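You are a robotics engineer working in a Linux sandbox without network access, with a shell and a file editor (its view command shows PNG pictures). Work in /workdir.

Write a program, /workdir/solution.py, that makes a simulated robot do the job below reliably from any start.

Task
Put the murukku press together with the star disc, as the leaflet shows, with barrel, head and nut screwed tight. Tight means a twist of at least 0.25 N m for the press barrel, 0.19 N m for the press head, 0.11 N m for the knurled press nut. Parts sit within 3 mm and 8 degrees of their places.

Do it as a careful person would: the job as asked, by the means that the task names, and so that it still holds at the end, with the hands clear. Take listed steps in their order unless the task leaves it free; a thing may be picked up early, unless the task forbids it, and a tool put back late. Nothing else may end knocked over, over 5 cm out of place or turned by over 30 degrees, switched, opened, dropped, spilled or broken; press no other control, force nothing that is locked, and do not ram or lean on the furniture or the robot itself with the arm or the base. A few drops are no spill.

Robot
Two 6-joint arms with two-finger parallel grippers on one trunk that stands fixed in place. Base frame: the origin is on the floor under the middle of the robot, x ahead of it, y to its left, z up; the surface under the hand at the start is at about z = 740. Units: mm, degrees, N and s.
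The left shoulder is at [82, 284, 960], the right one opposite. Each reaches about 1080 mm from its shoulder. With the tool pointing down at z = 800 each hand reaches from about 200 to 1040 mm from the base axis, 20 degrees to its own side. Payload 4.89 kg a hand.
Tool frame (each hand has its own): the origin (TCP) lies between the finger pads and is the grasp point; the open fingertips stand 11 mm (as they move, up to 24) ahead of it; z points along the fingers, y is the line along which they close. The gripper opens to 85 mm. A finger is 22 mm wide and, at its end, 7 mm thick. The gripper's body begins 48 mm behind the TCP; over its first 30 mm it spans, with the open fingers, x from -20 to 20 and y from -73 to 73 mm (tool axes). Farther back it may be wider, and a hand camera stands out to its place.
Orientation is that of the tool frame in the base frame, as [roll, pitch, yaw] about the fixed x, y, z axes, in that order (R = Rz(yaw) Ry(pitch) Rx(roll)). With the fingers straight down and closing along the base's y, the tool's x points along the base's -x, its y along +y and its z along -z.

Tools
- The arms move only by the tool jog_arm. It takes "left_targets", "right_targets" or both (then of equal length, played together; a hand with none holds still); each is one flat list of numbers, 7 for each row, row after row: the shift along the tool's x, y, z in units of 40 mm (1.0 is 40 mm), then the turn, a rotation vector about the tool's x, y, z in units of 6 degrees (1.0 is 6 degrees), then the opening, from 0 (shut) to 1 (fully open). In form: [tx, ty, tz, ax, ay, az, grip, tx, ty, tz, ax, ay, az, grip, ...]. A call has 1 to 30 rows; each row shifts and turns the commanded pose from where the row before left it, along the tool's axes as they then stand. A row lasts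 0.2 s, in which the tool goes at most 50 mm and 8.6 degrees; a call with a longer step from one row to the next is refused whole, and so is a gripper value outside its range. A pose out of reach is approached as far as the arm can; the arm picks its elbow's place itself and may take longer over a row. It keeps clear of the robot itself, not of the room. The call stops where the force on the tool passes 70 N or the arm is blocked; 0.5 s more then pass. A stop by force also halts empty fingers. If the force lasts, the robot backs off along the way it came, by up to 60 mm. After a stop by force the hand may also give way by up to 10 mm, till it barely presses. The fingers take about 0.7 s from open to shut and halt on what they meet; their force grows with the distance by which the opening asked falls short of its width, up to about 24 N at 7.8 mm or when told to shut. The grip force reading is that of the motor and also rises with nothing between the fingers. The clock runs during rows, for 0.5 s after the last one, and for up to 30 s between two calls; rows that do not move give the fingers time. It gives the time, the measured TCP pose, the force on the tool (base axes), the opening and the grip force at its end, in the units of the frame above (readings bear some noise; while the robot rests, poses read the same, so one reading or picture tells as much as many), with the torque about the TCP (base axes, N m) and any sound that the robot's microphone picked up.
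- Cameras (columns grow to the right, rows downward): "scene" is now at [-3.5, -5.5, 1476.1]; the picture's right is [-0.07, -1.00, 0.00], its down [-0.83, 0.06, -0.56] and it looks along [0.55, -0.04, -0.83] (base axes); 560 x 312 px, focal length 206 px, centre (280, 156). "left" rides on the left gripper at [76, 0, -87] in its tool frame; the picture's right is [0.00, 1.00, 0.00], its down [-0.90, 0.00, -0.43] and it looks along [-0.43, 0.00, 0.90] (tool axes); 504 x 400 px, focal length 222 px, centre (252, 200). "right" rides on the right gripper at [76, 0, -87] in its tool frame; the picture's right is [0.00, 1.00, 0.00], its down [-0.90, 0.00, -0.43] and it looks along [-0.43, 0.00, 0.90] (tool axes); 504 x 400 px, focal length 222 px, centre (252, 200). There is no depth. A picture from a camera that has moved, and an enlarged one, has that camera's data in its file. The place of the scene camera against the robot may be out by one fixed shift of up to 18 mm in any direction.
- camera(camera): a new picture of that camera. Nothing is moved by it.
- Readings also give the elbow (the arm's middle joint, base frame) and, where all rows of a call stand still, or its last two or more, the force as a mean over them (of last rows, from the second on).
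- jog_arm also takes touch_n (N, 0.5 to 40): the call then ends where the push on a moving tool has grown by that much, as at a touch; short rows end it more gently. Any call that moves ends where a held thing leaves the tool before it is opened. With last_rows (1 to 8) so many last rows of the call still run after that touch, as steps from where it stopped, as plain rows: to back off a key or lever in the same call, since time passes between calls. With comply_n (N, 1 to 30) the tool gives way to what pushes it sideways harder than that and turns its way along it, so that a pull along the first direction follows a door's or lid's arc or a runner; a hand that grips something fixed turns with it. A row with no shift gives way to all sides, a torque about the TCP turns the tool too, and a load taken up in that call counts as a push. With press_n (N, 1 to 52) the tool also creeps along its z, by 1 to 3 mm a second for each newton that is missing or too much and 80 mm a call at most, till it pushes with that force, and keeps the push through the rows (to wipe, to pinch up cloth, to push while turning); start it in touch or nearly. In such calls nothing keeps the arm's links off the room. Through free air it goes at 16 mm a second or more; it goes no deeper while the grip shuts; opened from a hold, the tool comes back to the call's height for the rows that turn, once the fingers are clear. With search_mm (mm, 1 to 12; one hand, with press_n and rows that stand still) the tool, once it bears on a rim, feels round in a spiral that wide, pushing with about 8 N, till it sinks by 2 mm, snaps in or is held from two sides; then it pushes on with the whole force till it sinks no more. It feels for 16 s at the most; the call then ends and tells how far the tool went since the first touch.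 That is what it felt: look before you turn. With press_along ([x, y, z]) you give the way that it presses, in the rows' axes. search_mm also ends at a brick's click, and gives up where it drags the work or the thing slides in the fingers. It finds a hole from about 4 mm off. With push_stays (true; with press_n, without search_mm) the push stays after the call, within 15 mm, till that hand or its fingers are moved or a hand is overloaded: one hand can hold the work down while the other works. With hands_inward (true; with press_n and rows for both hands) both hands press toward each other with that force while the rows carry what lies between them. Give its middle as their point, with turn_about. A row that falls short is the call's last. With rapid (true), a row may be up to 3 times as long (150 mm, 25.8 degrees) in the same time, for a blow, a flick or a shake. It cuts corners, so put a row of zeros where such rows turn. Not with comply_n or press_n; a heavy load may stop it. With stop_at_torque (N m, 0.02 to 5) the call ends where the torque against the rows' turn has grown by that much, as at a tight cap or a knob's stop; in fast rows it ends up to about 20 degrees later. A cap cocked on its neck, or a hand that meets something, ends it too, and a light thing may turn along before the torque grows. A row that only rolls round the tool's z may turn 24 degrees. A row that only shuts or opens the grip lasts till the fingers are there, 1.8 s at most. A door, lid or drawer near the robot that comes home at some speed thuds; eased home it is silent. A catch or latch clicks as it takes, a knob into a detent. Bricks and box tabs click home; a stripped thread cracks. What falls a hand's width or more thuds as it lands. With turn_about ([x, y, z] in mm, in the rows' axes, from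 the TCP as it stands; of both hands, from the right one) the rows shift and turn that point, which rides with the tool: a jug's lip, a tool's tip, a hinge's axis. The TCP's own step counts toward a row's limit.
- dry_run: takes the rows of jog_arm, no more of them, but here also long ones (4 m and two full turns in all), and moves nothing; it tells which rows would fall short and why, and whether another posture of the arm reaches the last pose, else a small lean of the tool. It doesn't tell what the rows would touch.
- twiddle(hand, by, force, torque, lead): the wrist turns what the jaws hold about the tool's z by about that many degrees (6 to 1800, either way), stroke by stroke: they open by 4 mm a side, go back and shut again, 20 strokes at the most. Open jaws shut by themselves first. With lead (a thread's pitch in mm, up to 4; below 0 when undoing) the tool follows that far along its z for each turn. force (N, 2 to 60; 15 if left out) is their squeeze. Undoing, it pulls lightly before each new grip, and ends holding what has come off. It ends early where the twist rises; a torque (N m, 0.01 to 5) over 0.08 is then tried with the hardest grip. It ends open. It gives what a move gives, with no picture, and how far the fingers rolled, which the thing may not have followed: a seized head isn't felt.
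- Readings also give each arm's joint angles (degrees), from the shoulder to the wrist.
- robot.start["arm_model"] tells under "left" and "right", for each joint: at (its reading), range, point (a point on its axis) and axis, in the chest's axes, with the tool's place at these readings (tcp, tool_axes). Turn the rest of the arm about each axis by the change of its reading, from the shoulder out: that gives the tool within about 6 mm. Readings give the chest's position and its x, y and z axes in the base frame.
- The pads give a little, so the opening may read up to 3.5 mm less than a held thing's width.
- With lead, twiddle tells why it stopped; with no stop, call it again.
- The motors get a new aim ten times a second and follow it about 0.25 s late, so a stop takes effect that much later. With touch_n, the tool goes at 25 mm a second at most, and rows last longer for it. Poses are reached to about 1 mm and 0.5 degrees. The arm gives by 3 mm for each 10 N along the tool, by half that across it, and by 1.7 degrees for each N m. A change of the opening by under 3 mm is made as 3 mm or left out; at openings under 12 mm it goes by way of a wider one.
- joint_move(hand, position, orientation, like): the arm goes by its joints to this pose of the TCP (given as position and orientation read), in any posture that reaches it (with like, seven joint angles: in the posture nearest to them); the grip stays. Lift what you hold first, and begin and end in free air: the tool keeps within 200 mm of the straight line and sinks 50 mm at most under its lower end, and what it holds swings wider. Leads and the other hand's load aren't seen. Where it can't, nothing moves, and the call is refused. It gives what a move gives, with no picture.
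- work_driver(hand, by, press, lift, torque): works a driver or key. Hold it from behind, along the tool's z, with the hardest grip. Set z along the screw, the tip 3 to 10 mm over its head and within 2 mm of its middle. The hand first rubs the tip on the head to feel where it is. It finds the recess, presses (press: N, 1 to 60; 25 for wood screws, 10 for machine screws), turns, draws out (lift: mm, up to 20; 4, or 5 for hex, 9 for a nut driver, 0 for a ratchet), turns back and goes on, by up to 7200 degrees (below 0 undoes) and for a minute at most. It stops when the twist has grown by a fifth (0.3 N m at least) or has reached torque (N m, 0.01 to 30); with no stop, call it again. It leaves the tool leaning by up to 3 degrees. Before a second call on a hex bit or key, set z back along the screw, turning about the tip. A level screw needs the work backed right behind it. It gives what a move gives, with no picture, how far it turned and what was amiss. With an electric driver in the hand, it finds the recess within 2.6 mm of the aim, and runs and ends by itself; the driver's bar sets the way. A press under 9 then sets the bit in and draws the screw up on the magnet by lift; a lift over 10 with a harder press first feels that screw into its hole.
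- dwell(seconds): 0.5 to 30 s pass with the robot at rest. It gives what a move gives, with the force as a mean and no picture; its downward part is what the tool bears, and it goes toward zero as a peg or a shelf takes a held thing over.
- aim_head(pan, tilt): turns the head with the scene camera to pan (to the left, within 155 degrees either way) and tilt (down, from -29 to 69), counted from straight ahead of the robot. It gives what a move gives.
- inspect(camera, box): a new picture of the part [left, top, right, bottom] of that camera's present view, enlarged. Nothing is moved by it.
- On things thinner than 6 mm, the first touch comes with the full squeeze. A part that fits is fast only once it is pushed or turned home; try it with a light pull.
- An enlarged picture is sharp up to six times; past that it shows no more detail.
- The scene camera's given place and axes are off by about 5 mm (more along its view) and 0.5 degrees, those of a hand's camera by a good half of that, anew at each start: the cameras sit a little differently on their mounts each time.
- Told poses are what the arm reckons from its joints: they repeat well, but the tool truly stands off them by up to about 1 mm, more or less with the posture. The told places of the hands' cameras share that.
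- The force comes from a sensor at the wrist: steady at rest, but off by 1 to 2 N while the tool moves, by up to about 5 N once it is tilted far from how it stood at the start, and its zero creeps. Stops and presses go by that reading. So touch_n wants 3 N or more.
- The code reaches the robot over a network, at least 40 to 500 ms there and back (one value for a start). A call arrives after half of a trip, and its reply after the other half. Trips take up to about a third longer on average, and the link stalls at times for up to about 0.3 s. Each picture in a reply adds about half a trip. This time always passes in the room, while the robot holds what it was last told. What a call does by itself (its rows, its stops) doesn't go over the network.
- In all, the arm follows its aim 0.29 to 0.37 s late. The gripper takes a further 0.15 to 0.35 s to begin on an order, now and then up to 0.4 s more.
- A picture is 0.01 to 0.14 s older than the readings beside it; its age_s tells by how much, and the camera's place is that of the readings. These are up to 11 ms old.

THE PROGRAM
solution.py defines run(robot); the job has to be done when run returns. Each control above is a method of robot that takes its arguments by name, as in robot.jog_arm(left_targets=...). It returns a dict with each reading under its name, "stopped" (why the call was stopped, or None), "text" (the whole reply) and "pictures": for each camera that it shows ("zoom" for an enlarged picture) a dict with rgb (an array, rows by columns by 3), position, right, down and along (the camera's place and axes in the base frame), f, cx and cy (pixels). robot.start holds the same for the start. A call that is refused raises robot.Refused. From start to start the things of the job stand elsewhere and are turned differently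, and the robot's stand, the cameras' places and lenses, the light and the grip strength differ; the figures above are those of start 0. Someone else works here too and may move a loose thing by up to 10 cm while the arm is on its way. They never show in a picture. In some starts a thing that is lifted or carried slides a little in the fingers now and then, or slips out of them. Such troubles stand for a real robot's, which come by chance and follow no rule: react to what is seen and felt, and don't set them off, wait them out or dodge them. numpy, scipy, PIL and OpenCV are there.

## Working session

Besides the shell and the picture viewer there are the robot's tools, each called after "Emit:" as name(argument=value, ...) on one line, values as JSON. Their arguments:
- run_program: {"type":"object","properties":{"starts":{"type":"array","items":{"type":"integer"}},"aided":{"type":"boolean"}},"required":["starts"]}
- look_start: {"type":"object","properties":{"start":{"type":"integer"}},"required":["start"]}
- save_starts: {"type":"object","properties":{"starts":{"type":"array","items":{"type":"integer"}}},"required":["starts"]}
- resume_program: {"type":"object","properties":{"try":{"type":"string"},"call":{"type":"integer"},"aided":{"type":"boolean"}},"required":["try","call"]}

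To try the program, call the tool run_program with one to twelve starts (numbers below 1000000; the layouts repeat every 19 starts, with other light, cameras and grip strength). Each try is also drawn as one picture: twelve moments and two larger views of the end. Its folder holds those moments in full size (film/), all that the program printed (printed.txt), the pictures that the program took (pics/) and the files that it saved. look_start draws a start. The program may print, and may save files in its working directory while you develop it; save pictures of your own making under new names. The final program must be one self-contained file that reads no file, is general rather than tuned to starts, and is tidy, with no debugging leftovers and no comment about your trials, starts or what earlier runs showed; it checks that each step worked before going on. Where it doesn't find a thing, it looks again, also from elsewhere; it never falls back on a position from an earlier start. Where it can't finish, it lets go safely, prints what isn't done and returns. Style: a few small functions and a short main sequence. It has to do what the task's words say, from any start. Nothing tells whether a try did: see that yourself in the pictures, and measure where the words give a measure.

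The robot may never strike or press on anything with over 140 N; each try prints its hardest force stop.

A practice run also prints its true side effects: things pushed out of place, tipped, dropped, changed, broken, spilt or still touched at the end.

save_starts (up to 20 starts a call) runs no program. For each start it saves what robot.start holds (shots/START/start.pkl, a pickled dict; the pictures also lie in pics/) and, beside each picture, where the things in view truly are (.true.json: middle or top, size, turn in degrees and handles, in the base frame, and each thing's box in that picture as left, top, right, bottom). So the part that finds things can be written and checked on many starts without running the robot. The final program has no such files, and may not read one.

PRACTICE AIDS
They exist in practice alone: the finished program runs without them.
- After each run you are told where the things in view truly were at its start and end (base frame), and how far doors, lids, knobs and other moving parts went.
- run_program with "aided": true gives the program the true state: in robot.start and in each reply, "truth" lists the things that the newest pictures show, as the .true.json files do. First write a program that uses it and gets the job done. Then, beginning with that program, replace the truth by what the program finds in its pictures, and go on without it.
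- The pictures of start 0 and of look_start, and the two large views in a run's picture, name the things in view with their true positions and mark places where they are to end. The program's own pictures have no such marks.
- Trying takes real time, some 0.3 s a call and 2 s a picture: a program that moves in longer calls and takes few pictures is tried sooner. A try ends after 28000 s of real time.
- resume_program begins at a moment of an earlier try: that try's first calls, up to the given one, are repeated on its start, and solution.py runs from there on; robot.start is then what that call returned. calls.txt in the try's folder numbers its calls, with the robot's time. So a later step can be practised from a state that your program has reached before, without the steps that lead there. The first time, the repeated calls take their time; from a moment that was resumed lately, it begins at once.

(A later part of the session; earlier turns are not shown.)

```bash
cd /workdir && ls && ls dev && wc -l dev/{geo,shapes,vision,search,arm,bench,hands,steps}.py && cat dev/geo.py dev/shapes.py dev/vision.py
```

```text
build.sh
dev
last.sh
mont.py
pics
res.sh
runs
shots
solution.py
start0
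tab.py
arm.py
bench.py
cal.pkl
d1.py
debug.py
e1.py
e10.py
e11.py
e12.py
e13.py
e14.py
e15.py
e16.py
e2.py
e3.py
e4.py
e5.py
e6.py
e7.py
e8.py
e9.py
fake.py
fit.pkl
geo.py
hands.py
ins.sh
layouts.pkl
ld.py
lib0.py
m0.py
off.py
raw.py
reach.py
search.py
shapes.py
show.py
steps.py
sub.py
tile.py
vision.py
viz.py
x1.py
x2.py
   70 dev/geo.py
  107 dev/shapes.py
  171 dev/vision.py
   82 dev/search.py
  194 dev/arm.py
  190 dev/bench.py
  205 dev/hands.py
  207 dev/steps.py
 1226 total
from collections import namedtuple
from functools import lru_cache
from itertools import product

import cv2
import numpy as np
from scipy.ndimage import percentile_filter
from scipy.spatial.transform import Rotation

X, Y, UP = np.eye(3)
TABLE, BOARD, POST = 740.0, 748.0, 756.5
CAMERA, FRAME, FOCAL = np.array([76, 0, -87]), np.array([504, 400]), 222


class Trouble(Exception):
    """A step did not go as it should."""


# ---------------------------------------------------------------- geometry

def unit(v):
    return v / np.linalg.norm(v, axis=-1, keepdims=True)


def turn(axis, degrees=1.0):
    return Rotation.from_rotvec(np.multiply(axis, np.radians(degrees))).as_matrix()


def rotvec(R):
    return np.degrees(Rotation.from_matrix(R).as_rotvec())


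def bearing(v):
    return np.degrees(np.arctan2(v[1], v[0]))


def pose(p=(0, 0, 0), R=np.eye(3)):
    T = np.eye(4)
    T[:3, :3], T[:3, 3] = R, p
    return T


def apply(T, points):
    return points @ T[:3, :3].T + T[:3, 3]


def tilt(T):
    return np.degrees(np.arccos(np.clip(T[2, 2], -1, 1)))


def tool(azimuth, lean=0.0):
    """Tool axes with the camera towards azimuth; a positive lean points the fingers that way."""
    return turn(UP, azimuth) @ np.diag([1.0, -1.0, -1.0]) @ turn(Y, lean)


def fingertip(width):
    """How far the fingertips stand ahead of the TCP at this opening."""
    return np.sqrt(57.15 ** 2 - (width / 2 - 6) ** 2) - 32.97


def box(x, y, z):
    return np.array([[a, b, c] for a in x for b in y for c in z], float)


def in_work_area(points):
    return np.all((points[..., :2] > [130, -620]) & (points[..., :2] < [960, 500]), axis=-1)


def moved(T, shift):
    return pose(shift) @ T

# ---------------------------------------------------------------- the parts

class Outline:
    """A circle (given its radius) or a polygon round the origin, as evenly spaced points."""

    def __init__(self, shape, spacing):
        if np.isscalar(shape):
            angles = np.linspace(0, 2 * np.pi, 90, endpoint=False)
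            shape = shape * np.c_[np.cos(angles), np.sin(angles)]
        corners = np.array([*shape, shape[0]]) @ [1, 1j]
        run = np.r_[0, np.cumsum(np.abs(np.diff(corners)))]
        at = np.linspace(0, run[-1], max(16, int(run[-1] / spacing)), endpoint=False) + 0.4
        self.points = np.interp(at, run, corners)
        self.along = np.interp(at + 0.3, run, corners) - np.interp(at - 0.3, run, corners)
        self.along /= np.abs(self.along)
        self.size = np.abs(self.points).max()
        order = np.argsort(np.angle(self.points))
        self.polar = np.angle(self.points[order]), np.abs(self.points[order])

    def beyond(self, xy):
        return np.abs(xy) - np.interp(np.angle(xy), *self.polar)


class Piece:
    """An outline drawn up from height low to high, perhaps with a hole through it."""

    def __init__(self, colour, low, high, outer, hole=None, x=0.0, spacing=2.0):
        self.colour, self.low, self.high, self.x, self.spacing = colour, low, high, x, spacing
        self.raised = lambda rise: Piece(colour, low + rise, high + rise, outer, hole, x, spacing)
        self.outer = Outline(outer, spacing)
        self.hole = None if hole is None else Outline(hole, spacing / 1.5)
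        rims = [(o, z) for o in (self.outer, self.hole) if o for z in {low, high}]
        self.points = np.vstack([np.c_[o.points.real + x, o.points.imag, 0 * o.points.real + z] for o, z in rims])
        self.along = np.vstack([np.c_[o.along.real, o.along.imag, 0 * o.along.real] for o, _ in rims])
        face = np.outer(np.arange(1, 0.3, -22 / self.outer.size), self.outer.points[::4]).ravel() + x
        levels = np.linspace(low, high, int(np.ceil((high - low) / 10)) + 1)
        self.cloud = np.array([[p.real, p.imag, z] for p in face for z in levels])

    def sides(self, eye):
        """Points on the side contours, as seen from eye."""
        o = self.outer
        facing = ((eye[0] - self.x + 1j * eye[1] - o.points) / o.along).imag
        i = np.flatnonzero(facing * np.roll(facing, -1) < 0)
        j = (i + 1) % len(facing)
        xy = (o.points[i] * facing[j] - o.points[j] * facing[i]) / (facing[j] - facing[i])
        heights = np.arange(self.low + 1, self.high - 0.9, self.spacing)
        return np.array([[p.real + self.x, p.imag, z] for p in xy for z in heights]).reshape(-1, 3)

    def hides(self, points, eye):
        ray = unit(eye - points)
        bounds = (np.array([[self.low + 0.1], [self.high - 0.1]]) - points[:, 2]) / (ray[:, 2] + 1e-9)
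        near, far = np.maximum(bounds.min(0), 0.3), np.minimum(bounds.max(0), 600)
        start, step = points[:, :2] @ [1, 1j] - self.x, ray[:, :2] @ [1, 1j]
        closest = np.clip(-(start / step).real, near, far)
        xy = start + step * np.array([near, closest, far])
        hidden = (far > near) & (self.outer.beyond(xy).min(0) < -0.3)
        return hidden & (self.hole.beyond(xy).max(0) > 0.3) if self.hole else hidden


class Part:
    """Pieces on a common axis z, with the origin at the middle of the part's foot."""

    def __init__(self, name, pieces, patch, slants=(0,), period=0, shiny=False):
        self.name, self.pieces, self.patch, self.slants, self.period = name, pieces, patch, slants, period
        self.colour, self.shiny, self.cloud = pieces[0].colour, shiny, np.vstack([piece.cloud for piece in pieces])
        self.points = np.vstack([piece.points for piece in pieces])
        _, same, count = np.unique(self.points, axis=0, return_inverse=True, return_counts=True)
        self.seamless = count[same.ravel()] == 1
        self.middle = (self.points.min(0) + self.points.max(0)) / 2
        self.size = np.linalg.norm(self.points - self.middle, axis=1).max()

    def edges(self, T, eye, others=()):
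        """Visible edge points, their directions (both in the part's frame) and colours."""
        sides = [piece.sides(apply(np.linalg.inv(T), eye)) for piece in self.pieces]
        points = np.vstack([self.points, *sides])
        along = np.vstack([piece.along for piece in self.pieces] + [UP + 0 * side for side in sides])
        counts = [len(piece.points) for piece in self.pieces] + [len(side) for side in sides]
        colours = np.repeat([piece.colour for piece in self.pieces] * 2, counts)
        seen = np.r_[self.seamless, np.ones(len(points) - len(self.points), bool)]
        for part, place in [(self, T), *others]:
            back = np.linalg.inv(place)
            for piece in part.pieces:
                seen &= ~piece.hides(apply(back @ T, points), apply(back, eye))
        return points[seen], along[seen], colours[seen]


BRASS, RED, PALE = range(3)
STAR = [((9.5, 4.6)[k % 2] * turn(UP, 30 * k)[:2, 0]) for k in range(12)]
ARM = [(59.6, 2.5), (58, 5.6), (55.3, 6.8), (12, 10.8), (-6.5, 10.8), (-9.7, 9.5), (-10.8, 6.5)]
ARM = ARM + [(x, -y) for x, y in reversed(ARM)]

SHEET = [(-155, -210), (155, -210), (155, 210), (-155, 210)]

RING = Part("ring", [Piece(BRASS, 0.4, 3.9, 28.3, 18), Piece(BRASS, 3.9, 17.5, 28.3, 24.5)], 700)
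DISC = Part("star disc", [Piece(BRASS, 0, 2, 23.5, STAR)], 800, period=60)
BARREL = Part("barrel", [Piece(PALE, 0, 90, 23.8, 22.7)], 1900, (0, 90), shiny=True)
PISTON = Part("piston", [Piece(PALE, 1, 18, 20.4), Piece(PALE, 18, 30, 8)], 600, (0, 20))
HEAD = Part("head", [Piece(BRASS, 0, 12, 28.3, 24.5), Piece(BRASS, 12, 16, 28.3), Piece(BRASS, 16, 25, 10.3),
                     Piece(PALE, 25, 62, 6.5), Piece(PALE, 62, 66, 11), Piece(PALE, 66, 77.7, 4.9),
                     Piece(PALE, 77.7, 90, 2.9)], 700, (0, 109))
CRANK = Part("crank", [Piece(PALE, 0, 12, ARM, 5.25), Piece(PALE, 12, 37.7, 3, x=51.7)], 500, period=360)
WASHER = Part("washer", [Piece(PALE, 1.7, 1.7, 9, 3.6, spacing=1.5)], 70)
NUT = Part("nut", [Piece(BRASS, 0.4, 11, 10.9), Piece(BRASS, 15.7, 15.7, 8.4)], 180)
GRIP = Part("grip", [Piece(RED, 0.4, 28, 8.8, 3.5)], 120)
SPARES = [Part("spare disc", [Piece(PALE, 2, 2, 23.5)], 800) for _ in range(2)]
LEAFLET = Part("leaflet", [Piece(PALE, 0, 0, SHEET, spacing=8)], 0, (-59,))

# ---------------------------------------------------------------- seeing

def table_tint(shots):
    """The colour of the table top, which is the commonest one in these pictures."""
    rgb = np.vstack([cv2.GaussianBlur(shot["rgb"], (0, 0), 2)[:300:4, ::4].reshape(-1, 3) for shot in shots]) + 2.0
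    blue = np.log(rgb[:, 2] / rgb[:, 0])
    counts, levels = np.histogram(blue, np.arange(-0.35, 0.1, 0.01))
    commonest = levels[np.convolve(counts, [1, 2, 3, 2, 1], "same").argmax()] + 0.005
    tint = np.median(rgb[np.abs(blue - commonest) < 0.02], axis=0)
    return np.float32(tint / tint.mean())


class Picture:
    """A picture from a hand's camera, reduced to the parts' colours and to its edges."""

    def __init__(self, shot, hand, error, tint, covers):
        self.shot, self.hand, self.covers = shot, hand, covers
        self.rgb = shot["rgb"] / tint
        r, g, b = np.moveaxis(np.log(cv2.GaussianBlur(self.rgb, (0, 0), 1.7) + 3), 2, 0)
        shrink = np.clip((shot["position"][2] - TABLE) / shot["f"] / 8, 0.02, 0.12)
        ground = percentile_filter(cv2.resize(b - r, None, fx=shrink, fy=shrink, interpolation=cv2.INTER_AREA), 70, 15)
        blue = b - r - cv2.resize(np.clip(ground, -0.1, 0), r.shape[::-1])
        pale = np.minimum((blue - 0.03) / 0.05, (g - np.percentile(g, 80) + 1.1) / 0.3)
        self.colours = np.clip([(g - b - 0.4) / 0.2, (r - g - 0.5) / 0.2, pale], 0, 1)
        self.mount(error)

    def mount(self, error):
        """Place the camera, given the error of its mount (shift and turn in the tool's axes)."""
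        R, shot = self.hand[:3, :3], self.shot
        self.eye = shot["position"] + R @ error[:3]
        self.axes = np.array([shot["right"], shot["down"], shot["along"]]) @ turn(R @ error[3:]).T

    def project(self, points):
        """Pixel positions as complex numbers."""
        q = (points - self.eye) @ self.axes.T
        centre = self.shot["cx"] - 0.5 + 1j * (self.shot["cy"] - 0.5)
        return centre + self.shot["f"] * (q[..., 0] + 1j * q[..., 1]) / np.maximum(q[..., 2], 5)

    def scale(self, point):
        return self.shot["f"] / max((point - self.eye) @ self.axes[2], 5)

    def free(self, covers):
        """A mask of the picture without its border and without the hulls of these sets of points."""
        mask = np.pad(np.ones(np.subtract(self.rgb.shape[:2], 4), np.uint8), 2)
        for uv in map(self.project, covers):
            cv2.fillConvexPoly(mask, cv2.convexHull(np.c_[uv.real, uv.imag].astype(np.int32)), 0)
        return mask

    @lru_cache(10)
    def layers(self, blur):
        """Maps of each colour's edges (their doubled direction), of each colour, of any, and of the free view."""
        light = np.log(cv2.GaussianBlur(self.rgb, (0, 0), blur) + 15)
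        slope = (cv2.Sobel(light, -1, 1, 0) + 1j * cv2.Sobel(light, -1, 0, 1)) * (blur / 8)
        around = np.ones((2 * int(2 * blur) + 1,) * 2, np.uint8)
        free = cv2.erode(self.free(self.covers), around)
        brass, red = (cv2.dilate(colour, around) for colour in self.colours[:2])
        common, power = slope.sum(2) / 3, (slope.real ** 2 + slope.imag ** 2).sum(2)
        square, edges = (slope ** 2).sum(2), []
        for gate, shading in zip((brass, red, 1 - 0.7 * np.maximum(brass, red)), (0.2, 0.5, 1.0)):
            shade = 3 * (1 - shading ** 2) * common ** 2
            strength = np.sqrt(np.abs(power - np.abs(shade))) + 1e-6
            edges.append((square - shade) * (free * (0.15 + 0.85 * gate) / strength / (cv2.dilate(strength, around) + 0.03)))
        return np.array([*edges, *self.colours * free, self.colours.max(0) * free, free], np.complex64)

    def patches(self, part, known):
        """The places on the table behind patches of the part's colour and size that no known thing explains."""
        covers = [apply(T, piece.points) for thing, T in known for piece in thing.pieces]
        free = cv2.erode(self.free(self.covers + covers), np.ones((5, 5), np.uint8))
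        _, _, stats, middles = cv2.connectedComponentsWithStats(free * (self.colours[part.colour] > 0.5))
        rays = np.c_[(middles - [self.shot["cx"], self.shot["cy"]]) / self.shot["f"], np.ones(len(middles))] @ self.axes
        depths = (TABLE + 20 - self.eye[2]) / rays[:, 2]
        areas = stats[:, 4] * (depths / self.shot["f"]) ** 2
        spots = self.eye + rays * depths[:, None]
        return spots[(areas > part.patch) & (areas < 12000) & (depths > 0) & in_work_area(spots)]

    def sample(self, blur, layers, uv):
        maps = self.layers(min(1, 1.5, 2.2, 3.2, key=lambda level: abs(level - blur)))
        u = np.clip(np.rint(uv.real).astype(int), 0, maps.shape[2] - 1)
        v = np.clip(np.rint(uv.imag).astype(int), 0, maps.shape[1] - 1)
        return maps[layers, v, u]

    def shows(self, points):
        """The share of these points that lie in the free view."""
        return self.sample(1, -1, self.project(points)).real.mean()

    def outline(self, part, T, others=()):
        """A part's visible edge points, their pixels, their normals in the picture and their colours."""
        points, along, colours = part.edges(T, self.eye, others)
        uv = self.project(apply(T, points))
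        normals = 1j * (self.project(apply(T, points + 0.1 * along)) - uv) + 1e-9
        return points, uv, normals / np.abs(normals), colours

    def silhouette(self, part, T):
        """Points that the part covers, their colours, and points just around these (in the part's frame)."""
        eye = apply(np.linalg.inv(T), self.eye)
        ray = unit(part.middle - eye)
        ticks = np.linspace(-1.4, 1.4, 29) * part.size
        grid = part.middle + box(ticks, ticks, [0]) @ np.linalg.svd([ray])[2][[1, 2, 0]]
        behind = grid + unit(grid - eye) * part.size
        colours = np.full(len(grid), -1)
        for piece in reversed(part.pieces):
            colours[piece.hides(behind, eye)] = piece.colour
        inside = colours >= 0
        around = cv2.dilate(inside.reshape(29, 29).astype(np.uint8), np.ones((5, 5), np.uint8)).ravel() > inside
        return grid[inside], colours[inside], grid[around]


def nudge(T, change, about):
    """T shifted by change[:3] and turned by change[3:] about one of its own points."""
    centre = apply(T, about)
    return pose(centre + change[:3], turn(change[3:])) @ pose(-centre) @ T


def edge_offsets(picture, part, T, reach, others=()):
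    """Where the picture's edges lie off the part's outline, within about reach mm."""
    scale = picture.scale(apply(T, part.middle))
    blur, spread = np.clip(reach * scale / 2.5, 1, 3), max(reach * scale, 1.2)
    points, uv, normals, colours = picture.outline(part, T, others)
    steps = np.linspace(-2.5, 2.5, 21) * spread
    found = picture.sample(blur, colours[:, None], uv[:, None] + normals[:, None] * steps)
    match = np.maximum((found / normals[:, None] ** 2).real, 0)
    weights = match ** 3 * np.exp(-0.5 * (steps / spread) ** 2)
    total = weights.sum(1) + 1e-6
    free = picture.sample(blur, -1, uv).real > 0
    support = (match * np.exp(-0.5 * (steps / spread) ** 2)).max(1)
    return points[free], normals[free], (weights @ steps / total)[free], support[free], scale


def slopes(function, size):
    return np.array([(function(0.01 * step) - function(-0.01 * step)) / 0.02 for step in np.eye(size)]).T


def fit(part, T, pictures, doubt, others=(), reach=2.5, axes=np.eye(3)):
    """Pull a part's pose onto the pictures' edges; returns it with the share of the outline that is borne out.

    doubt holds how far T may be off: shifts along the axes in mm and turns about them in degrees."""
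    scaled = np.kron(np.eye(2), axes) / doubt
    first, change, prior = T, np.zeros(6), scaled @ scaled.T
    for reach in np.r_[np.geomspace(reach, 0.4, 9), 0.35, 0.35, 0.35]:
        T, A, b, supports = nudge(first, change, part.middle), prior.copy(), -prior @ change, []
        for picture in pictures:
            points, normals, offsets, support, scale = edge_offsets(picture, part, T, reach, others)
            J = slopes(lambda d: (picture.project(apply(nudge(first, change + d, part.middle), points)) / normals).real, 6)
            weighted = J.T * support ** 2 / (4 * (reach * scale) ** 2 + 4)
            A, b = A + weighted @ J, b + 1.5 * weighted @ offsets
            supports.append(support)
        change = change + np.linalg.solve(A, b)
    supports = np.concatenate(supports)
    return nudge(first, change, part.middle), supports.sum() / (len(supports) + 10)


def calibrate(part, T, pictures):
    """The error of a hand camera's mount, from pictures of one resting part taken with the hand turned."""
    state = np.zeros(12)
    prior = np.diag(1 / np.square([4, 4, 4, 0.4, 0.4, 0.4, 5, 5, 0.3, 0.3, 0.3, 0.3]))

    def across(picture, points, normals, state):
        picture.mount(state[:6])
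        return (picture.project(apply(nudge(T, state[6:], part.middle), points)) / normals).real

    for reach in np.r_[np.geomspace(3, 0.4, 14), [0.35] * 6]:
        A, b = prior.copy(), -prior @ state
        for picture in pictures:
            picture.mount(state[:6])
            points, normals, offsets, support, scale = edge_offsets(picture, part, nudge(T, state[6:], part.middle), reach)
            J = slopes(lambda d: across(picture, points, normals, state + d), 12)
            weighted = J.T * support ** 2 / (4 * (reach * scale) ** 2 + 4)
            A, b = A + weighted @ J, b + 1.5 * weighted @ offsets
        state = state + np.linalg.solve(A, b)
    return state[:6], nudge(T, state[6:], part.middle)
```

```bash
cd /workdir && cat dev/search.py dev/arm.py dev/bench.py
```

```text
def rests(part, slant, fineness):
    """The ways a part may lie at this slant, with its middle over the origin and its lowest point at height 0."""
    first, last = (-16, 17) if part is LEAFLET else (0, 360 if slant % 180 else part.period)
    for yaw in np.arange(first, last + 0.1, 80 * fineness / part.size / (np.sin(np.radians(abs(slant))) if slant % 180 else 1)):
        T = pose(R=turn(UP, yaw) @ turn(Y, slant)) @ pose(-part.middle)
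        yield pose(-UP * apply(T, part.points)[:, 2].min()) @ T


def some(items, count=50):
    return items[np.linspace(0, len(items) - 1, min(count, len(items))).astype(int)]


def sweep(part, T, pictures, shifts, step):
    """How well the pictures' edges and colours bear out the part at T, moved by each of these small shifts."""
    sums = np.zeros((3, 2, len(shifts)))
    for picture in pictures:
        points, _, normals, colours = picture.outline(part, T)
        inside, fills, around = picture.silhouette(part, T)
        blur = np.clip(0.55 * step * picture.scale(T[:3, 3]), 1, 4)
        tests = [(points, colours, normals ** 2), (inside, fills + 3, 1 + 0 * fills), (around, [6], [1])]
        for total, (points, layers, expected) in zip(sums, tests):
            uv = picture.project(apply(T, some(points))[:, None] + shifts)
            total[0] += (picture.sample(blur, some(np.c_[layers]), uv) / some(np.c_[expected])).real.mean(0)
            total[1] += picture.sample(blur, -1, uv).real.mean(0)
    edges, inside, around = sums[:, 0] / np.maximum(sums[:, 1], [[0.8], [0.6], [0.1]])
    mirror = part.shiny and tilt(T) < 45  # a standing barrel takes on the table's colour
    return np.maximum(edges + 0.1, 0) * np.maximum(2 * edges - 0.25 if mirror else inside - around, 0)


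def search(part, pictures, centre, half, step, floors, others=()):
    """The likeliest pose of a part that rests within half of centre, with its merit."""
    ticks, found = np.arange(-half, half + 0.1, step), []
    shifts = box(ticks, ticks, floors)
    for slant in part.slants:
        for rest in rests(part, slant, step):
            T = moved(rest, [*centre[:2], floors[0]])
            scores = sweep(part, T, pictures, shifts - UP * floors[0], step)
            found.append((scores.max(), moved(T, shifts[scores.argmax()] - UP * floors[0])))
    found = [T for score, T in sorted(found, key=lambda item: -item[0])[:25] if score > 0.08]
    fits = [fit(part, T, pictures, [4, 4, 4, 5, 5, 5], others, 3)[0]
            for T in apart(found, lambda T: apply(T, part.size * (X if part is CRANK else UP)), 8)[:3]]
    fits = [T for T in fits if floors[0] - 9 < apply(T, part.points)[:, 2].min() < floors[-1] + 9]
    return max([(0, None)] + [(merit(part, T, pictures), T) for T in fits], key=lambda item: item[0])


def apart(items, place, gap):
    """The items without those that lie within gap of an earlier one."""
    kept = []
    for item in items:
        if all(np.linalg.norm(place(item) - place(other)) > gap for other in kept):
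            kept.append(item)
    return kept


def merit(part, T, pictures):
    return sweep(part, T, pictures, np.zeros((1, 3)), 1)[0]


def level(part, T):
    """The same pose, but upright if it nearly is, and a round part turned about its axis so that its y is level."""
    slant = tilt(T) * (tilt(T) > 5)
    if slant and part.period:
        return T
    yaw = bearing(T[:3, 2]) if slant else bearing(T[:3, 0]) * bool(part.period)
    return pose(apply(T, part.middle), turn(UP, yaw) @ turn(Y, slant)) @ pose(-part.middle)


def finds(part, pictures, known, last):
    """The poses that a part may have behind the patches which no known thing explains, with their merits."""
    spots = [spot for picture in pictures for spot in picture.patches(part, known)]
    areas = [(spot, 0.7 * part.size + 8) for spot in apart(spots, lambda spot: spot, 0.3 * part.size + 5)]
    for spot, half in areas + ([(last[:3, 3], 110)] if part is BARREL and last is not None else []):
        room = spot + part.size * box(*[np.linspace(-1, 1, 5)] * 2, [0])
        seeing = sorted(pictures, key=lambda picture: -picture.shows(room) - 0.2 * picture.scale(spot))
        seeing = [picture for picture in apart(seeing, lambda picture: picture.eye, 10)[:2] if picture.shows(room) > 0.4]
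        step = np.clip(part.size / 10, 1.5, 4)
        floors = np.arange(0, 12.1, 2 * step)
        floors += (POST if part in (DISC, WASHER, *SPARES) else (TABLE + BOARD) / 2) - floors.mean()
        score, T = search(part, seeing, spot, half, step, floors)
        if score > 0.1 and in_work_area(T[:3, 3]):
            yield score * (0.4 + 0.3 * len(seeing)), T


# ---------------------------------------------------------------- the arms

def hand_boxes(width):
    """The hand as boxes in the tool's axes (low and high corner, mirrored in y), from the fingertips back."""
    tip, half = fingertip(width), width / 2
    return np.array([[(-11, half, tip - 37), (11, half + 7, tip)], [(-11, half, tip - 37), (11, half + 13, tip - 6)],
                     [(-16, half, -60), (16, half + 31, tip - 36)], [(-20, 0, -100), (20, 70, -48)],
                     [(20, 0, -116), (97, 21, -81)], [(-55, 0, -122), (37, 15, -82)], [(-38, 0, -290), (38, 38, -100)]])


def box_points(boxes, count=2):
    """A grid of points in each of these boxes and in their mirror images."""
    return np.array([box(*np.linspace(low, high, count).T) * [1, side, 1] for low, high in boxes for side in (1, -1)])


def between(a, b, roll, share):
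    """The pose at this share of the way from a to b, the wrist rolling by roll degrees in all."""
    swing = rotvec(a[:3, :3].T @ b[:3, :3] @ turn(UP, -roll))
    return pose(a[:3, 3] + share * (b - a)[:3, 3], a[:3, :3] @ turn(swing * share) @ turn(UP, roll * share))


def route(a, b, roll, stations, step):
    """Poses from a to b, one for each row, through stations (share of the way, height)."""
    span = np.linalg.norm((b - a)[:2, 3])
    angle = abs(roll) + np.linalg.norm(rotvec(a[:3, :3].T @ b[:3, :3] @ turn(UP, -roll)))
    poses = []
    for first, last in zip(stations, stations[1:]):
        share, rise = np.abs(np.subtract(last, first))
        rows = int(np.ceil(max(np.hypot(share * span, rise) / step, share * angle / 8.3)))
        for share, height in np.linspace(first, last, rows + 1)[1:]:
            poses.append(between(a, b, roll, share))
            poses[-1][2, 3] = height
    return poses


def stations(a, b, lifts):
    """Up from a, across, and down to b, by these two lifts; the height changes near the higher end."""
    first, last = lifts + [a[2, 3], b[2, 3]]
    near, far = np.minimum(np.array([130, 260]) / (np.linalg.norm((b - a)[:2, 3]) + 1), 1)
    bends = (near, far) if first > last else (1 - far, 1 - near)
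    return [(0, a[2, 3]), (0, first), (bends[0], first), (bends[1], last), (1, last), (1, b[2, 3])]


def gaps(points, boxes, T):
    """How far each point, and lastly the boards, lie from a hand made of these boxes."""
    local = apply(np.linalg.inv(T), points)
    local[:, 1] = np.abs(local[:, 1])
    beyond = np.maximum(boxes[:, :1] - local, local - boxes[:, 1:])
    distances = np.linalg.norm(np.maximum(beyond, 0), axis=2) + np.minimum(beyond.max(2), 0)
    return np.r_[distances.min(0), apply(T, box_points(boxes[2:]))[..., 2].min() - BOARD]


def back(T, distance):
    """A hand's pose drawn back along its fingers."""
    return T @ pose(-distance * UP)


class Arm:
    """One arm with its gripper and camera, and the part that it carries."""

    def __init__(self, robot, readings, side):
        self.robot, self.readings, self.side, self.sign = robot, readings, side, 1 if side == "left" else -1
        self.model = {key: np.array(value, float) for key, value in robot.start["arm_model"][side].items()}
        self.sense = np.sign(self.model["axis"][6] @ self.model["tool_axes"][2])
        self.width, self.error, self.tint = 85.0, np.zeros(6), np.ones(3, np.float32)
        self.part = self.in_hand = self.taken_at = None

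    def call(self, name, **arguments):
        try:
            reply = getattr(self.robot, name)(**arguments)
        except self.robot.Refused as refusal:
            raise Trouble(f"{name} was refused: {refusal}") from refusal
        self.readings.update(reply)
        return reply

    def rest(self):
        """Wait a moment for fresh readings."""
        self.call("dwell", seconds=0.7)
        return self

    def read(self, name):
        return np.array(self.readings[f"{self.side}_{name}"], float)

    @property
    def pose(self):
        return pose(self.read("position"), Rotation.from_euler("xyz", self.read("orientation"), True).as_matrix())

    def links(self, angles):
        """The joints' places and axes, and the tool's pose, at these joint angles."""
        T, points, axes = pose(self.readings["chest position"]), [], []
        for point, axis, change in zip(self.model["point"], self.model["axis"], angles - self.model["at"]):
            points.append(apply(T, point))
            axes.append(T[:3, :3] @ axis)
            T = T @ pose(point, turn(axis, change)) @ pose(-point)
        return np.array(points), np.array(axes), T @ pose(self.model["tcp"], self.model["tool_axes"].T)

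    def solve(self, goal):
        """Joint angles for a pose, or None where it is out of reach or folds the arm onto the robot."""
        angles = np.array([0, 15, 0, 90, 105, 90, 0.0])
        for _ in range(25):
            points, axes, T = self.links(angles)
            error = np.r_[(goal - T)[:3, 3] / 300, (goal - T)[:3, 2]]
            if np.abs(error).max() < 1e-3:
                angles[6] = self.sense * bearing(goal[:3, 0] @ T[:3, :2])
                low, high = self.model["range"].T
                free = 20 < angles[3] < 157.5 and points[5, 0] > 110 and points[3:6, 2].min() > TABLE + 105
                return angles if free and np.all((1.02 * angles >= low) & (1.02 * angles <= high)) else None
            J = np.c_[np.cross(axes, T[:3, 3] - points) / 300, np.cross(axes, T[:3, 2])][:6].T
            step = np.degrees(np.linalg.solve(J.T @ J + 1e-3 * np.eye(6), J.T @ error))
            angles[:6] += step * min(1, 20 / np.abs(step).max())
        return None

    def boxes(self):
        """The hand as boxes, with one more round the part that it carries."""
        boxes = hand_boxes(self.read("opening"))
        if not self.part:
            return boxes
        points = apply(self.in_hand, self.part.points)
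        points[:, 1] = np.abs(points[:, 1])
        return np.r_[boxes, [[points.min(0) * [1, 0, 1], points.max(0)]]]

    def roll_to(self, angle):
        """The roll about the tool's z that brings the last joint to this angle."""
        return self.sense * (angle - self.read("joint angles")[6])

    def targets(self, poses):
        """The rows that lead through these poses, split into calls."""
        steps = [np.linalg.inv(a) @ b for a, b in zip([self.pose, *poses], poses)]
        rows = np.round([[*step[:3, 3] / 40, *rotvec(step[:3, :3]) / 6, self.width / 85] for step in steps], 6)
        return [{f"{self.side}_targets": rows[first:first + 30].ravel().tolist()} for first in range(0, len(rows), 30)]

    def reaches(self, goal):
        angles = self.solve(goal)
        if angles is None:
            return False
        poses = [between(self.pose, goal, self.roll_to(angles[6]), share) for share in np.linspace(0.2, 1, 5)]
        return "no clear posture" not in self.call("dry_run", **self.targets(poses)[0])["text"]

    def follow(self, poses, **options):
        """Go through these poses, one in each row; returns why the arm stopped early, if it did."""
        for targets in self.targets(poses):
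            stopped = self.call("jog_arm", **targets, **options)["stopped"]
            if self.part and (self.read("opening") < 8 or "left the tool" in (stopped or "")):
                raise Trouble(f"the {self.part.name} slipped out of the fingers")
            if stopped and not options:
                raise Trouble(f"the {self.side} arm was stopped: {stopped}")
            if stopped:
                return stopped
        return None

    def go(self, goal, step=40, **options):
        """Go straight to a pose nearby."""
        start = self.pose
        return self.follow(route(start, goal, 0, [(0, start[2, 3]), (1, goal[2, 3])], step), **options)

    def swing(self, point, axis, degrees, rate, **options):
        """Turn the hand about a line, by rate degrees in a row."""
        start, angles = self.pose, np.linspace(0, degrees, int(np.ceil(abs(degrees) / rate)) + 1)[1:]
        return self.follow([pose(point, turn(axis, angle)) @ pose(-point) @ start for angle in angles], **options)

    def roll(self, degrees, rate, **options):
        return self.swing(self.pose[:3, 3], self.pose[:3, 2], degrees, rate, **options)

    def open(self, width, **options):
        self.part = None
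        if self.width != min(width, 85):
            self.width = min(width, 85)
            self.follow([self.pose], **options)

    def grip(self, width, **options):
        self.open(0, **options)
        if not -5 < self.read("opening") - width < 2.5:
            raise Trouble(f"the {self.side} hand closed to {self.read('opening'):.0f} mm instead of {width:.0f} mm")

    def twist(self, point):
        """The torque on the hand about the upright line through a point, in N m."""
        return (self.read("ft_torque") + np.cross(self.read("position") - point, self.read("contact_force")) / 1000)[2]

    def shoot(self, window):
        return self.call("inspect", camera=self.side, box=[int(edge) for edge in window])["pictures"]["zoom"]

    def picture(self, shot, hand=None, hidden=()):
        hand = self.pose if hand is None else hand
        fingers = box_points(hand_boxes(self.read("opening"))[:4])
        return Picture(shot, hand, self.error, self.tint, [*apply(hand, fingers), *hidden])

    def close_up(self, point, radius, hidden=()):
        """An enlarged picture of what lies within radius of a point."""
        view = turn(Y, 25.5) @ (apply(np.linalg.inv(self.pose), point) - CAMERA - self.error[:3])
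        middle = np.clip(FRAME / 2 + FOCAL * np.array([view[1], -view[0]]) / view[2], 30, FRAME - 30)
        half = FRAME / FRAME[1] * max(FOCAL * radius / view[2], 34)
        return self.picture(self.shoot([*np.maximum(middle - half, 0), *np.minimum(middle + half, FRAME)]), None, hidden)


# ---------------------------------------------------------------- the table

LOOSE = [RING, DISC, HEAD, BARREL, *SPARES, PISTON, CRANK, NUT, GRIP, WASHER]
LIFTS = (0, 15, 30, 50, 75, 110, 160, 220)
WHOLE, TILES = [0, 0, 504, 400], ([0, 0, 302, 240], [202, 0, 504, 240])


def awkwardness(arm, T):
    """Hands work best from above or from their own side, with the jaws level and the camera towards the robot."""
    x, y, z = T[:3, :3].T
    return 5 * x[0] + 40 * abs(y[2]) + 30 * (1 + z[2]) + (10 * arm.sign * z[1] - 5 * z[0]) * np.hypot(*z[:2])


class Bench:
    """Both arms, and where the things on the table are known to be."""

    def __init__(self, robot):
        readings = dict(robot.start)
        self.arms = [Arm(robot, readings, side) for side in ("left", "right")]
        self.places, self.fitted, self.site, self.worker = {}, [], None, None

    def other(self, arm):
        return self.arms[arm is self.arms[0]]

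    def middle(self, part):
        return apply(self.places[part], part.middle)

    def neighbours(self, part, point):
        return [(thing, T) for thing, T in self.places.items()
                if thing is not part and np.linalg.norm(self.middle(thing) - point) < 140]

    def obstacles(self, arm, skip=()):
        other = self.other(arm)
        hand = apply(other.pose, box_points(other.boxes(), 4).reshape(-1, 3))
        return np.vstack([hand] + [apply(T, thing.cloud) for thing, T in self.places.items() if thing not in skip])

    def choose(self, arm, options, width, also=lambda T: [T], skip=()):
        """Of options (cost, hand pose, ...), the handiest one that is clear of everything and within reach."""
        points, boxes, rated = self.obstacles(arm, skip), hand_boxes(width), []
        for option in options:
            room = np.min([gaps(points, boxes, T) for T in also(option[1])], axis=0)
            if room.min() > 1:
                tightness = max(12 - room[:-1].min(), 0) + max(12 - room[-1], 0)
                rated.append((option[0] + awkwardness(arm, option[1]) + 3 * tightness, option))
        for _, option in sorted(rated, key=lambda item: item[0]):
            if all(map(arm.reaches, also(option[1]))):
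                return option[1:]
        raise Trouble(f"the {arm.side} hand has no room")

    def travel(self, arm, goal):
        """Move a hand to a pose by the lowest route that is clear of everything known."""
        start, angles, points, boxes = arm.pose, arm.solve(goal), self.obstacles(arm), arm.boxes()
        if angles is None:
            raise Trouble(f"a pose is out of the {arm.side} arm's reach")
        room = np.minimum(gaps(points, boxes, start), gaps(points, boxes, goal)) - 3
        for margin, lifts in product((20, 4), sorted(box(LIFTS, LIFTS, [0])[:, :2], key=sum)):
            poses = route(start, goal, arm.roll_to(angles[6]), stations(start, goal, lifts), 30 if arm.part else 45)
            if all(np.all(gaps(points, boxes, T) >= np.minimum(room, margin)) for T in poses):
                break
        else:
            raise Trouble(f"the {arm.side} hand has no clear way")
        arm.follow(poses)
        if np.abs(arm.pose - goal).max() > 3:
            arm.go(goal)
        if np.abs(arm.pose - goal).max() > 5:
            raise Trouble(f"the {arm.side} arm fell short")

    def park(self, arm):
        if arm.sign * (arm.pose[1, 3] - self.site[1]) < 290 or arm.pose[2, 2] > -0.9:
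            spots = [(z / 20, pose([x, self.site[1] + 310 * arm.sign, z], tool(180))) for x in (480, 540) for z in (835, 890)]
            self.travel(arm, *self.choose(arm, spots, 85))

    def roles(self, part):
        """The arm on a part's side and the other one, which gets out of its way."""
        if part not in self.places:
            self.survey()
        if part not in self.places:
            raise Trouble(f"the {part.name} is nowhere to be seen")
        arm = self.arms[bool(self.middle(part)[1] < self.site[1] - 60)]
        self.park(self.other(arm))
        return arm, self.other(arm)

    def survey(self):
        """Look over the table from above with both hands."""
        views = []
        for arm, y in zip(self.arms, (190, -230)):
            shots = []
            arm.open(85)
            for x, aside, lean in (670, 25, -12), (580, -25, -5), (480, 25, 5), (400, -25, 10):
                self.travel(arm, pose([x, y + aside, 1020], tool(180, lean)))
                shots += [(arm.shoot(tile), arm.pose) for tile in TILES]
            arm.tint = table_tint([shot for shot, _ in shots])
            views.append([arm.picture(shot, hand) for shot, hand in shots])
        if LEAFLET not in self.places:
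            self.find_leaflet(self.arms[0])
        self.update(views, 0)

    def find_leaflet(self, arm):
        self.travel(arm, pose([500, 170, 1000], tool(180, -35)))
        score, T = search(LEAFLET, [arm.picture(arm.shoot(WHOLE))], (880, 150), 200, 5, [TABLE])
        if score > 0.1:
            self.places[LEAFLET] = T

    def update(self, views, least):
        """Find anew the loose things that the pictures (a list for each hand) don't bear out where they were."""
        missing = [thing for thing in LOOSE if thing not in self.fitted and not self.still_there(thing, views)]
        known = [(thing, T) for thing, T in self.places.items() if thing not in missing]
        for thing in missing:
            found = [item for pictures in views for item in finds(thing, pictures, known, self.places.get(thing))
                     if item[0] > least]
            if found:
                self.places[thing] = max(found, key=lambda item: item[0])[1]
                known.append((thing, self.places[thing]))

    def still_there(self, thing, views):
        if thing not in self.places:
            return False
        T = self.places[thing]
        seeing = max(([p for p in pictures if p.shows(apply(T, thing.points)) > 0.8] for pictures in views), key=len)[:2]
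        if seeing:
            T, _ = fit(thing, T, seeing, [4, 4, 4, 4, 4, 4], reach=3)
            if merit(thing, T, seeing) < 0.2:
                return False
        self.places[thing] = T
        return True

    def viewpoints(self, arm, point, top, overhead=25):
        """Take a hand to two poses side by side from which its camera looks down on a point."""
        def pair(T):
            return [T @ pose(30 * side * Y) for side in (-1, 1)]

        options = []
        for azimuth, lean, rise in box((180, 135, 225, 90, 270), (0, 15, 30), (0, 40)):
            R = tool(azimuth, lean)
            spot = point - overhead * R[:, 0]
            options.append((lean / 3 + rise / 4, pose(spot + R[:, 2] * (max(830, top + 25) + rise - spot[2]) / R[2, 2], R)))
        for T in sorted(pair(*self.choose(arm, options, arm.width, pair)), key=lambda T: np.linalg.norm(T - arm.pose)):
            self.travel(arm, T)
            yield

    def look(self, arm, part):
        """Find a loose part's pose from close by, following it if it was moved; returns the pictures."""
        arm.open(85)
        for _ in range(3):
            middle, wide, close = self.middle(part), [], []
            for _ in self.viewpoints(arm, middle, apply(self.places[part], part.points)[:, 2].max()):
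                wide.append(arm.picture(arm.shoot(WHOLE)))
                close.append(arm.close_up(middle, part.size + 22))
            self.update([wide], 0.2)
            if np.linalg.norm(self.middle(part) - middle) < 14:
                step, floors = np.clip(part.size / 18, 1, 3), np.linspace(TABLE, POST, 5)
                score, T = search(part, close, self.middle(part), 9, step, floors, self.neighbours(part, middle))
                if score > 0.14:
                    self.places[part] = level(part, T)
                    return close
        del self.places[part]
        raise Trouble(f"the {part.name} is not where it was seen")

    def press(self):
        """The round parts that are fitted so far, as one part."""
        pieces = [piece.raised(self.places[part][2, 3] - TABLE)
                  for part in (RING, BARREL, HEAD) if part in self.fitted for piece in part.pieces]
        return Part("press", pieces, 0, shiny=BARREL in self.fitted)

    def sight_press(self, arm, height):
        """Correct the place of the press from a picture of it at this height, taken from where the hand is."""
        carried = [apply(arm.pose @ arm.in_hand, piece.points) for piece in arm.part.pieces] if arm.part else []
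        picture = arm.close_up(self.site + height * UP, 50, carried)
        above = [(part, self.places[part]) for part in (CRANK, WASHER, NUT) if part in self.fitted]
        T, support = fit(self.press(), pose(self.site), [picture], [3, 3, 0.3, 0.1, 0.1, 0.1], above)
        if support < 0.15:
            raise Trouble("the press is not where it was")
        self.shift_press(apply(T, height * UP) - self.site)

    def find_press(self):
        """Look for the press from high above, as it may have been moved."""
        arm, press = self.worker, self.press()
        self.park(self.other(arm))
        arm.open(85)
        pictures = [arm.close_up(self.site, 170) for _ in self.viewpoints(arm, self.site, TABLE + 210)]
        score, T = search(press, pictures, self.site, 110, 2.5, [TABLE])
        if score < 0.1:
            raise Trouble("the press is nowhere to be seen")
        self.shift_press(apply(T, press.middle) - self.site)

    def shift_press(self, shift):
        self.site = self.site + shift * [1, 1, 0]
        self.places.update({part: moved(self.places[part], shift * [1, 1, 0]) for part in self.fitted})
```

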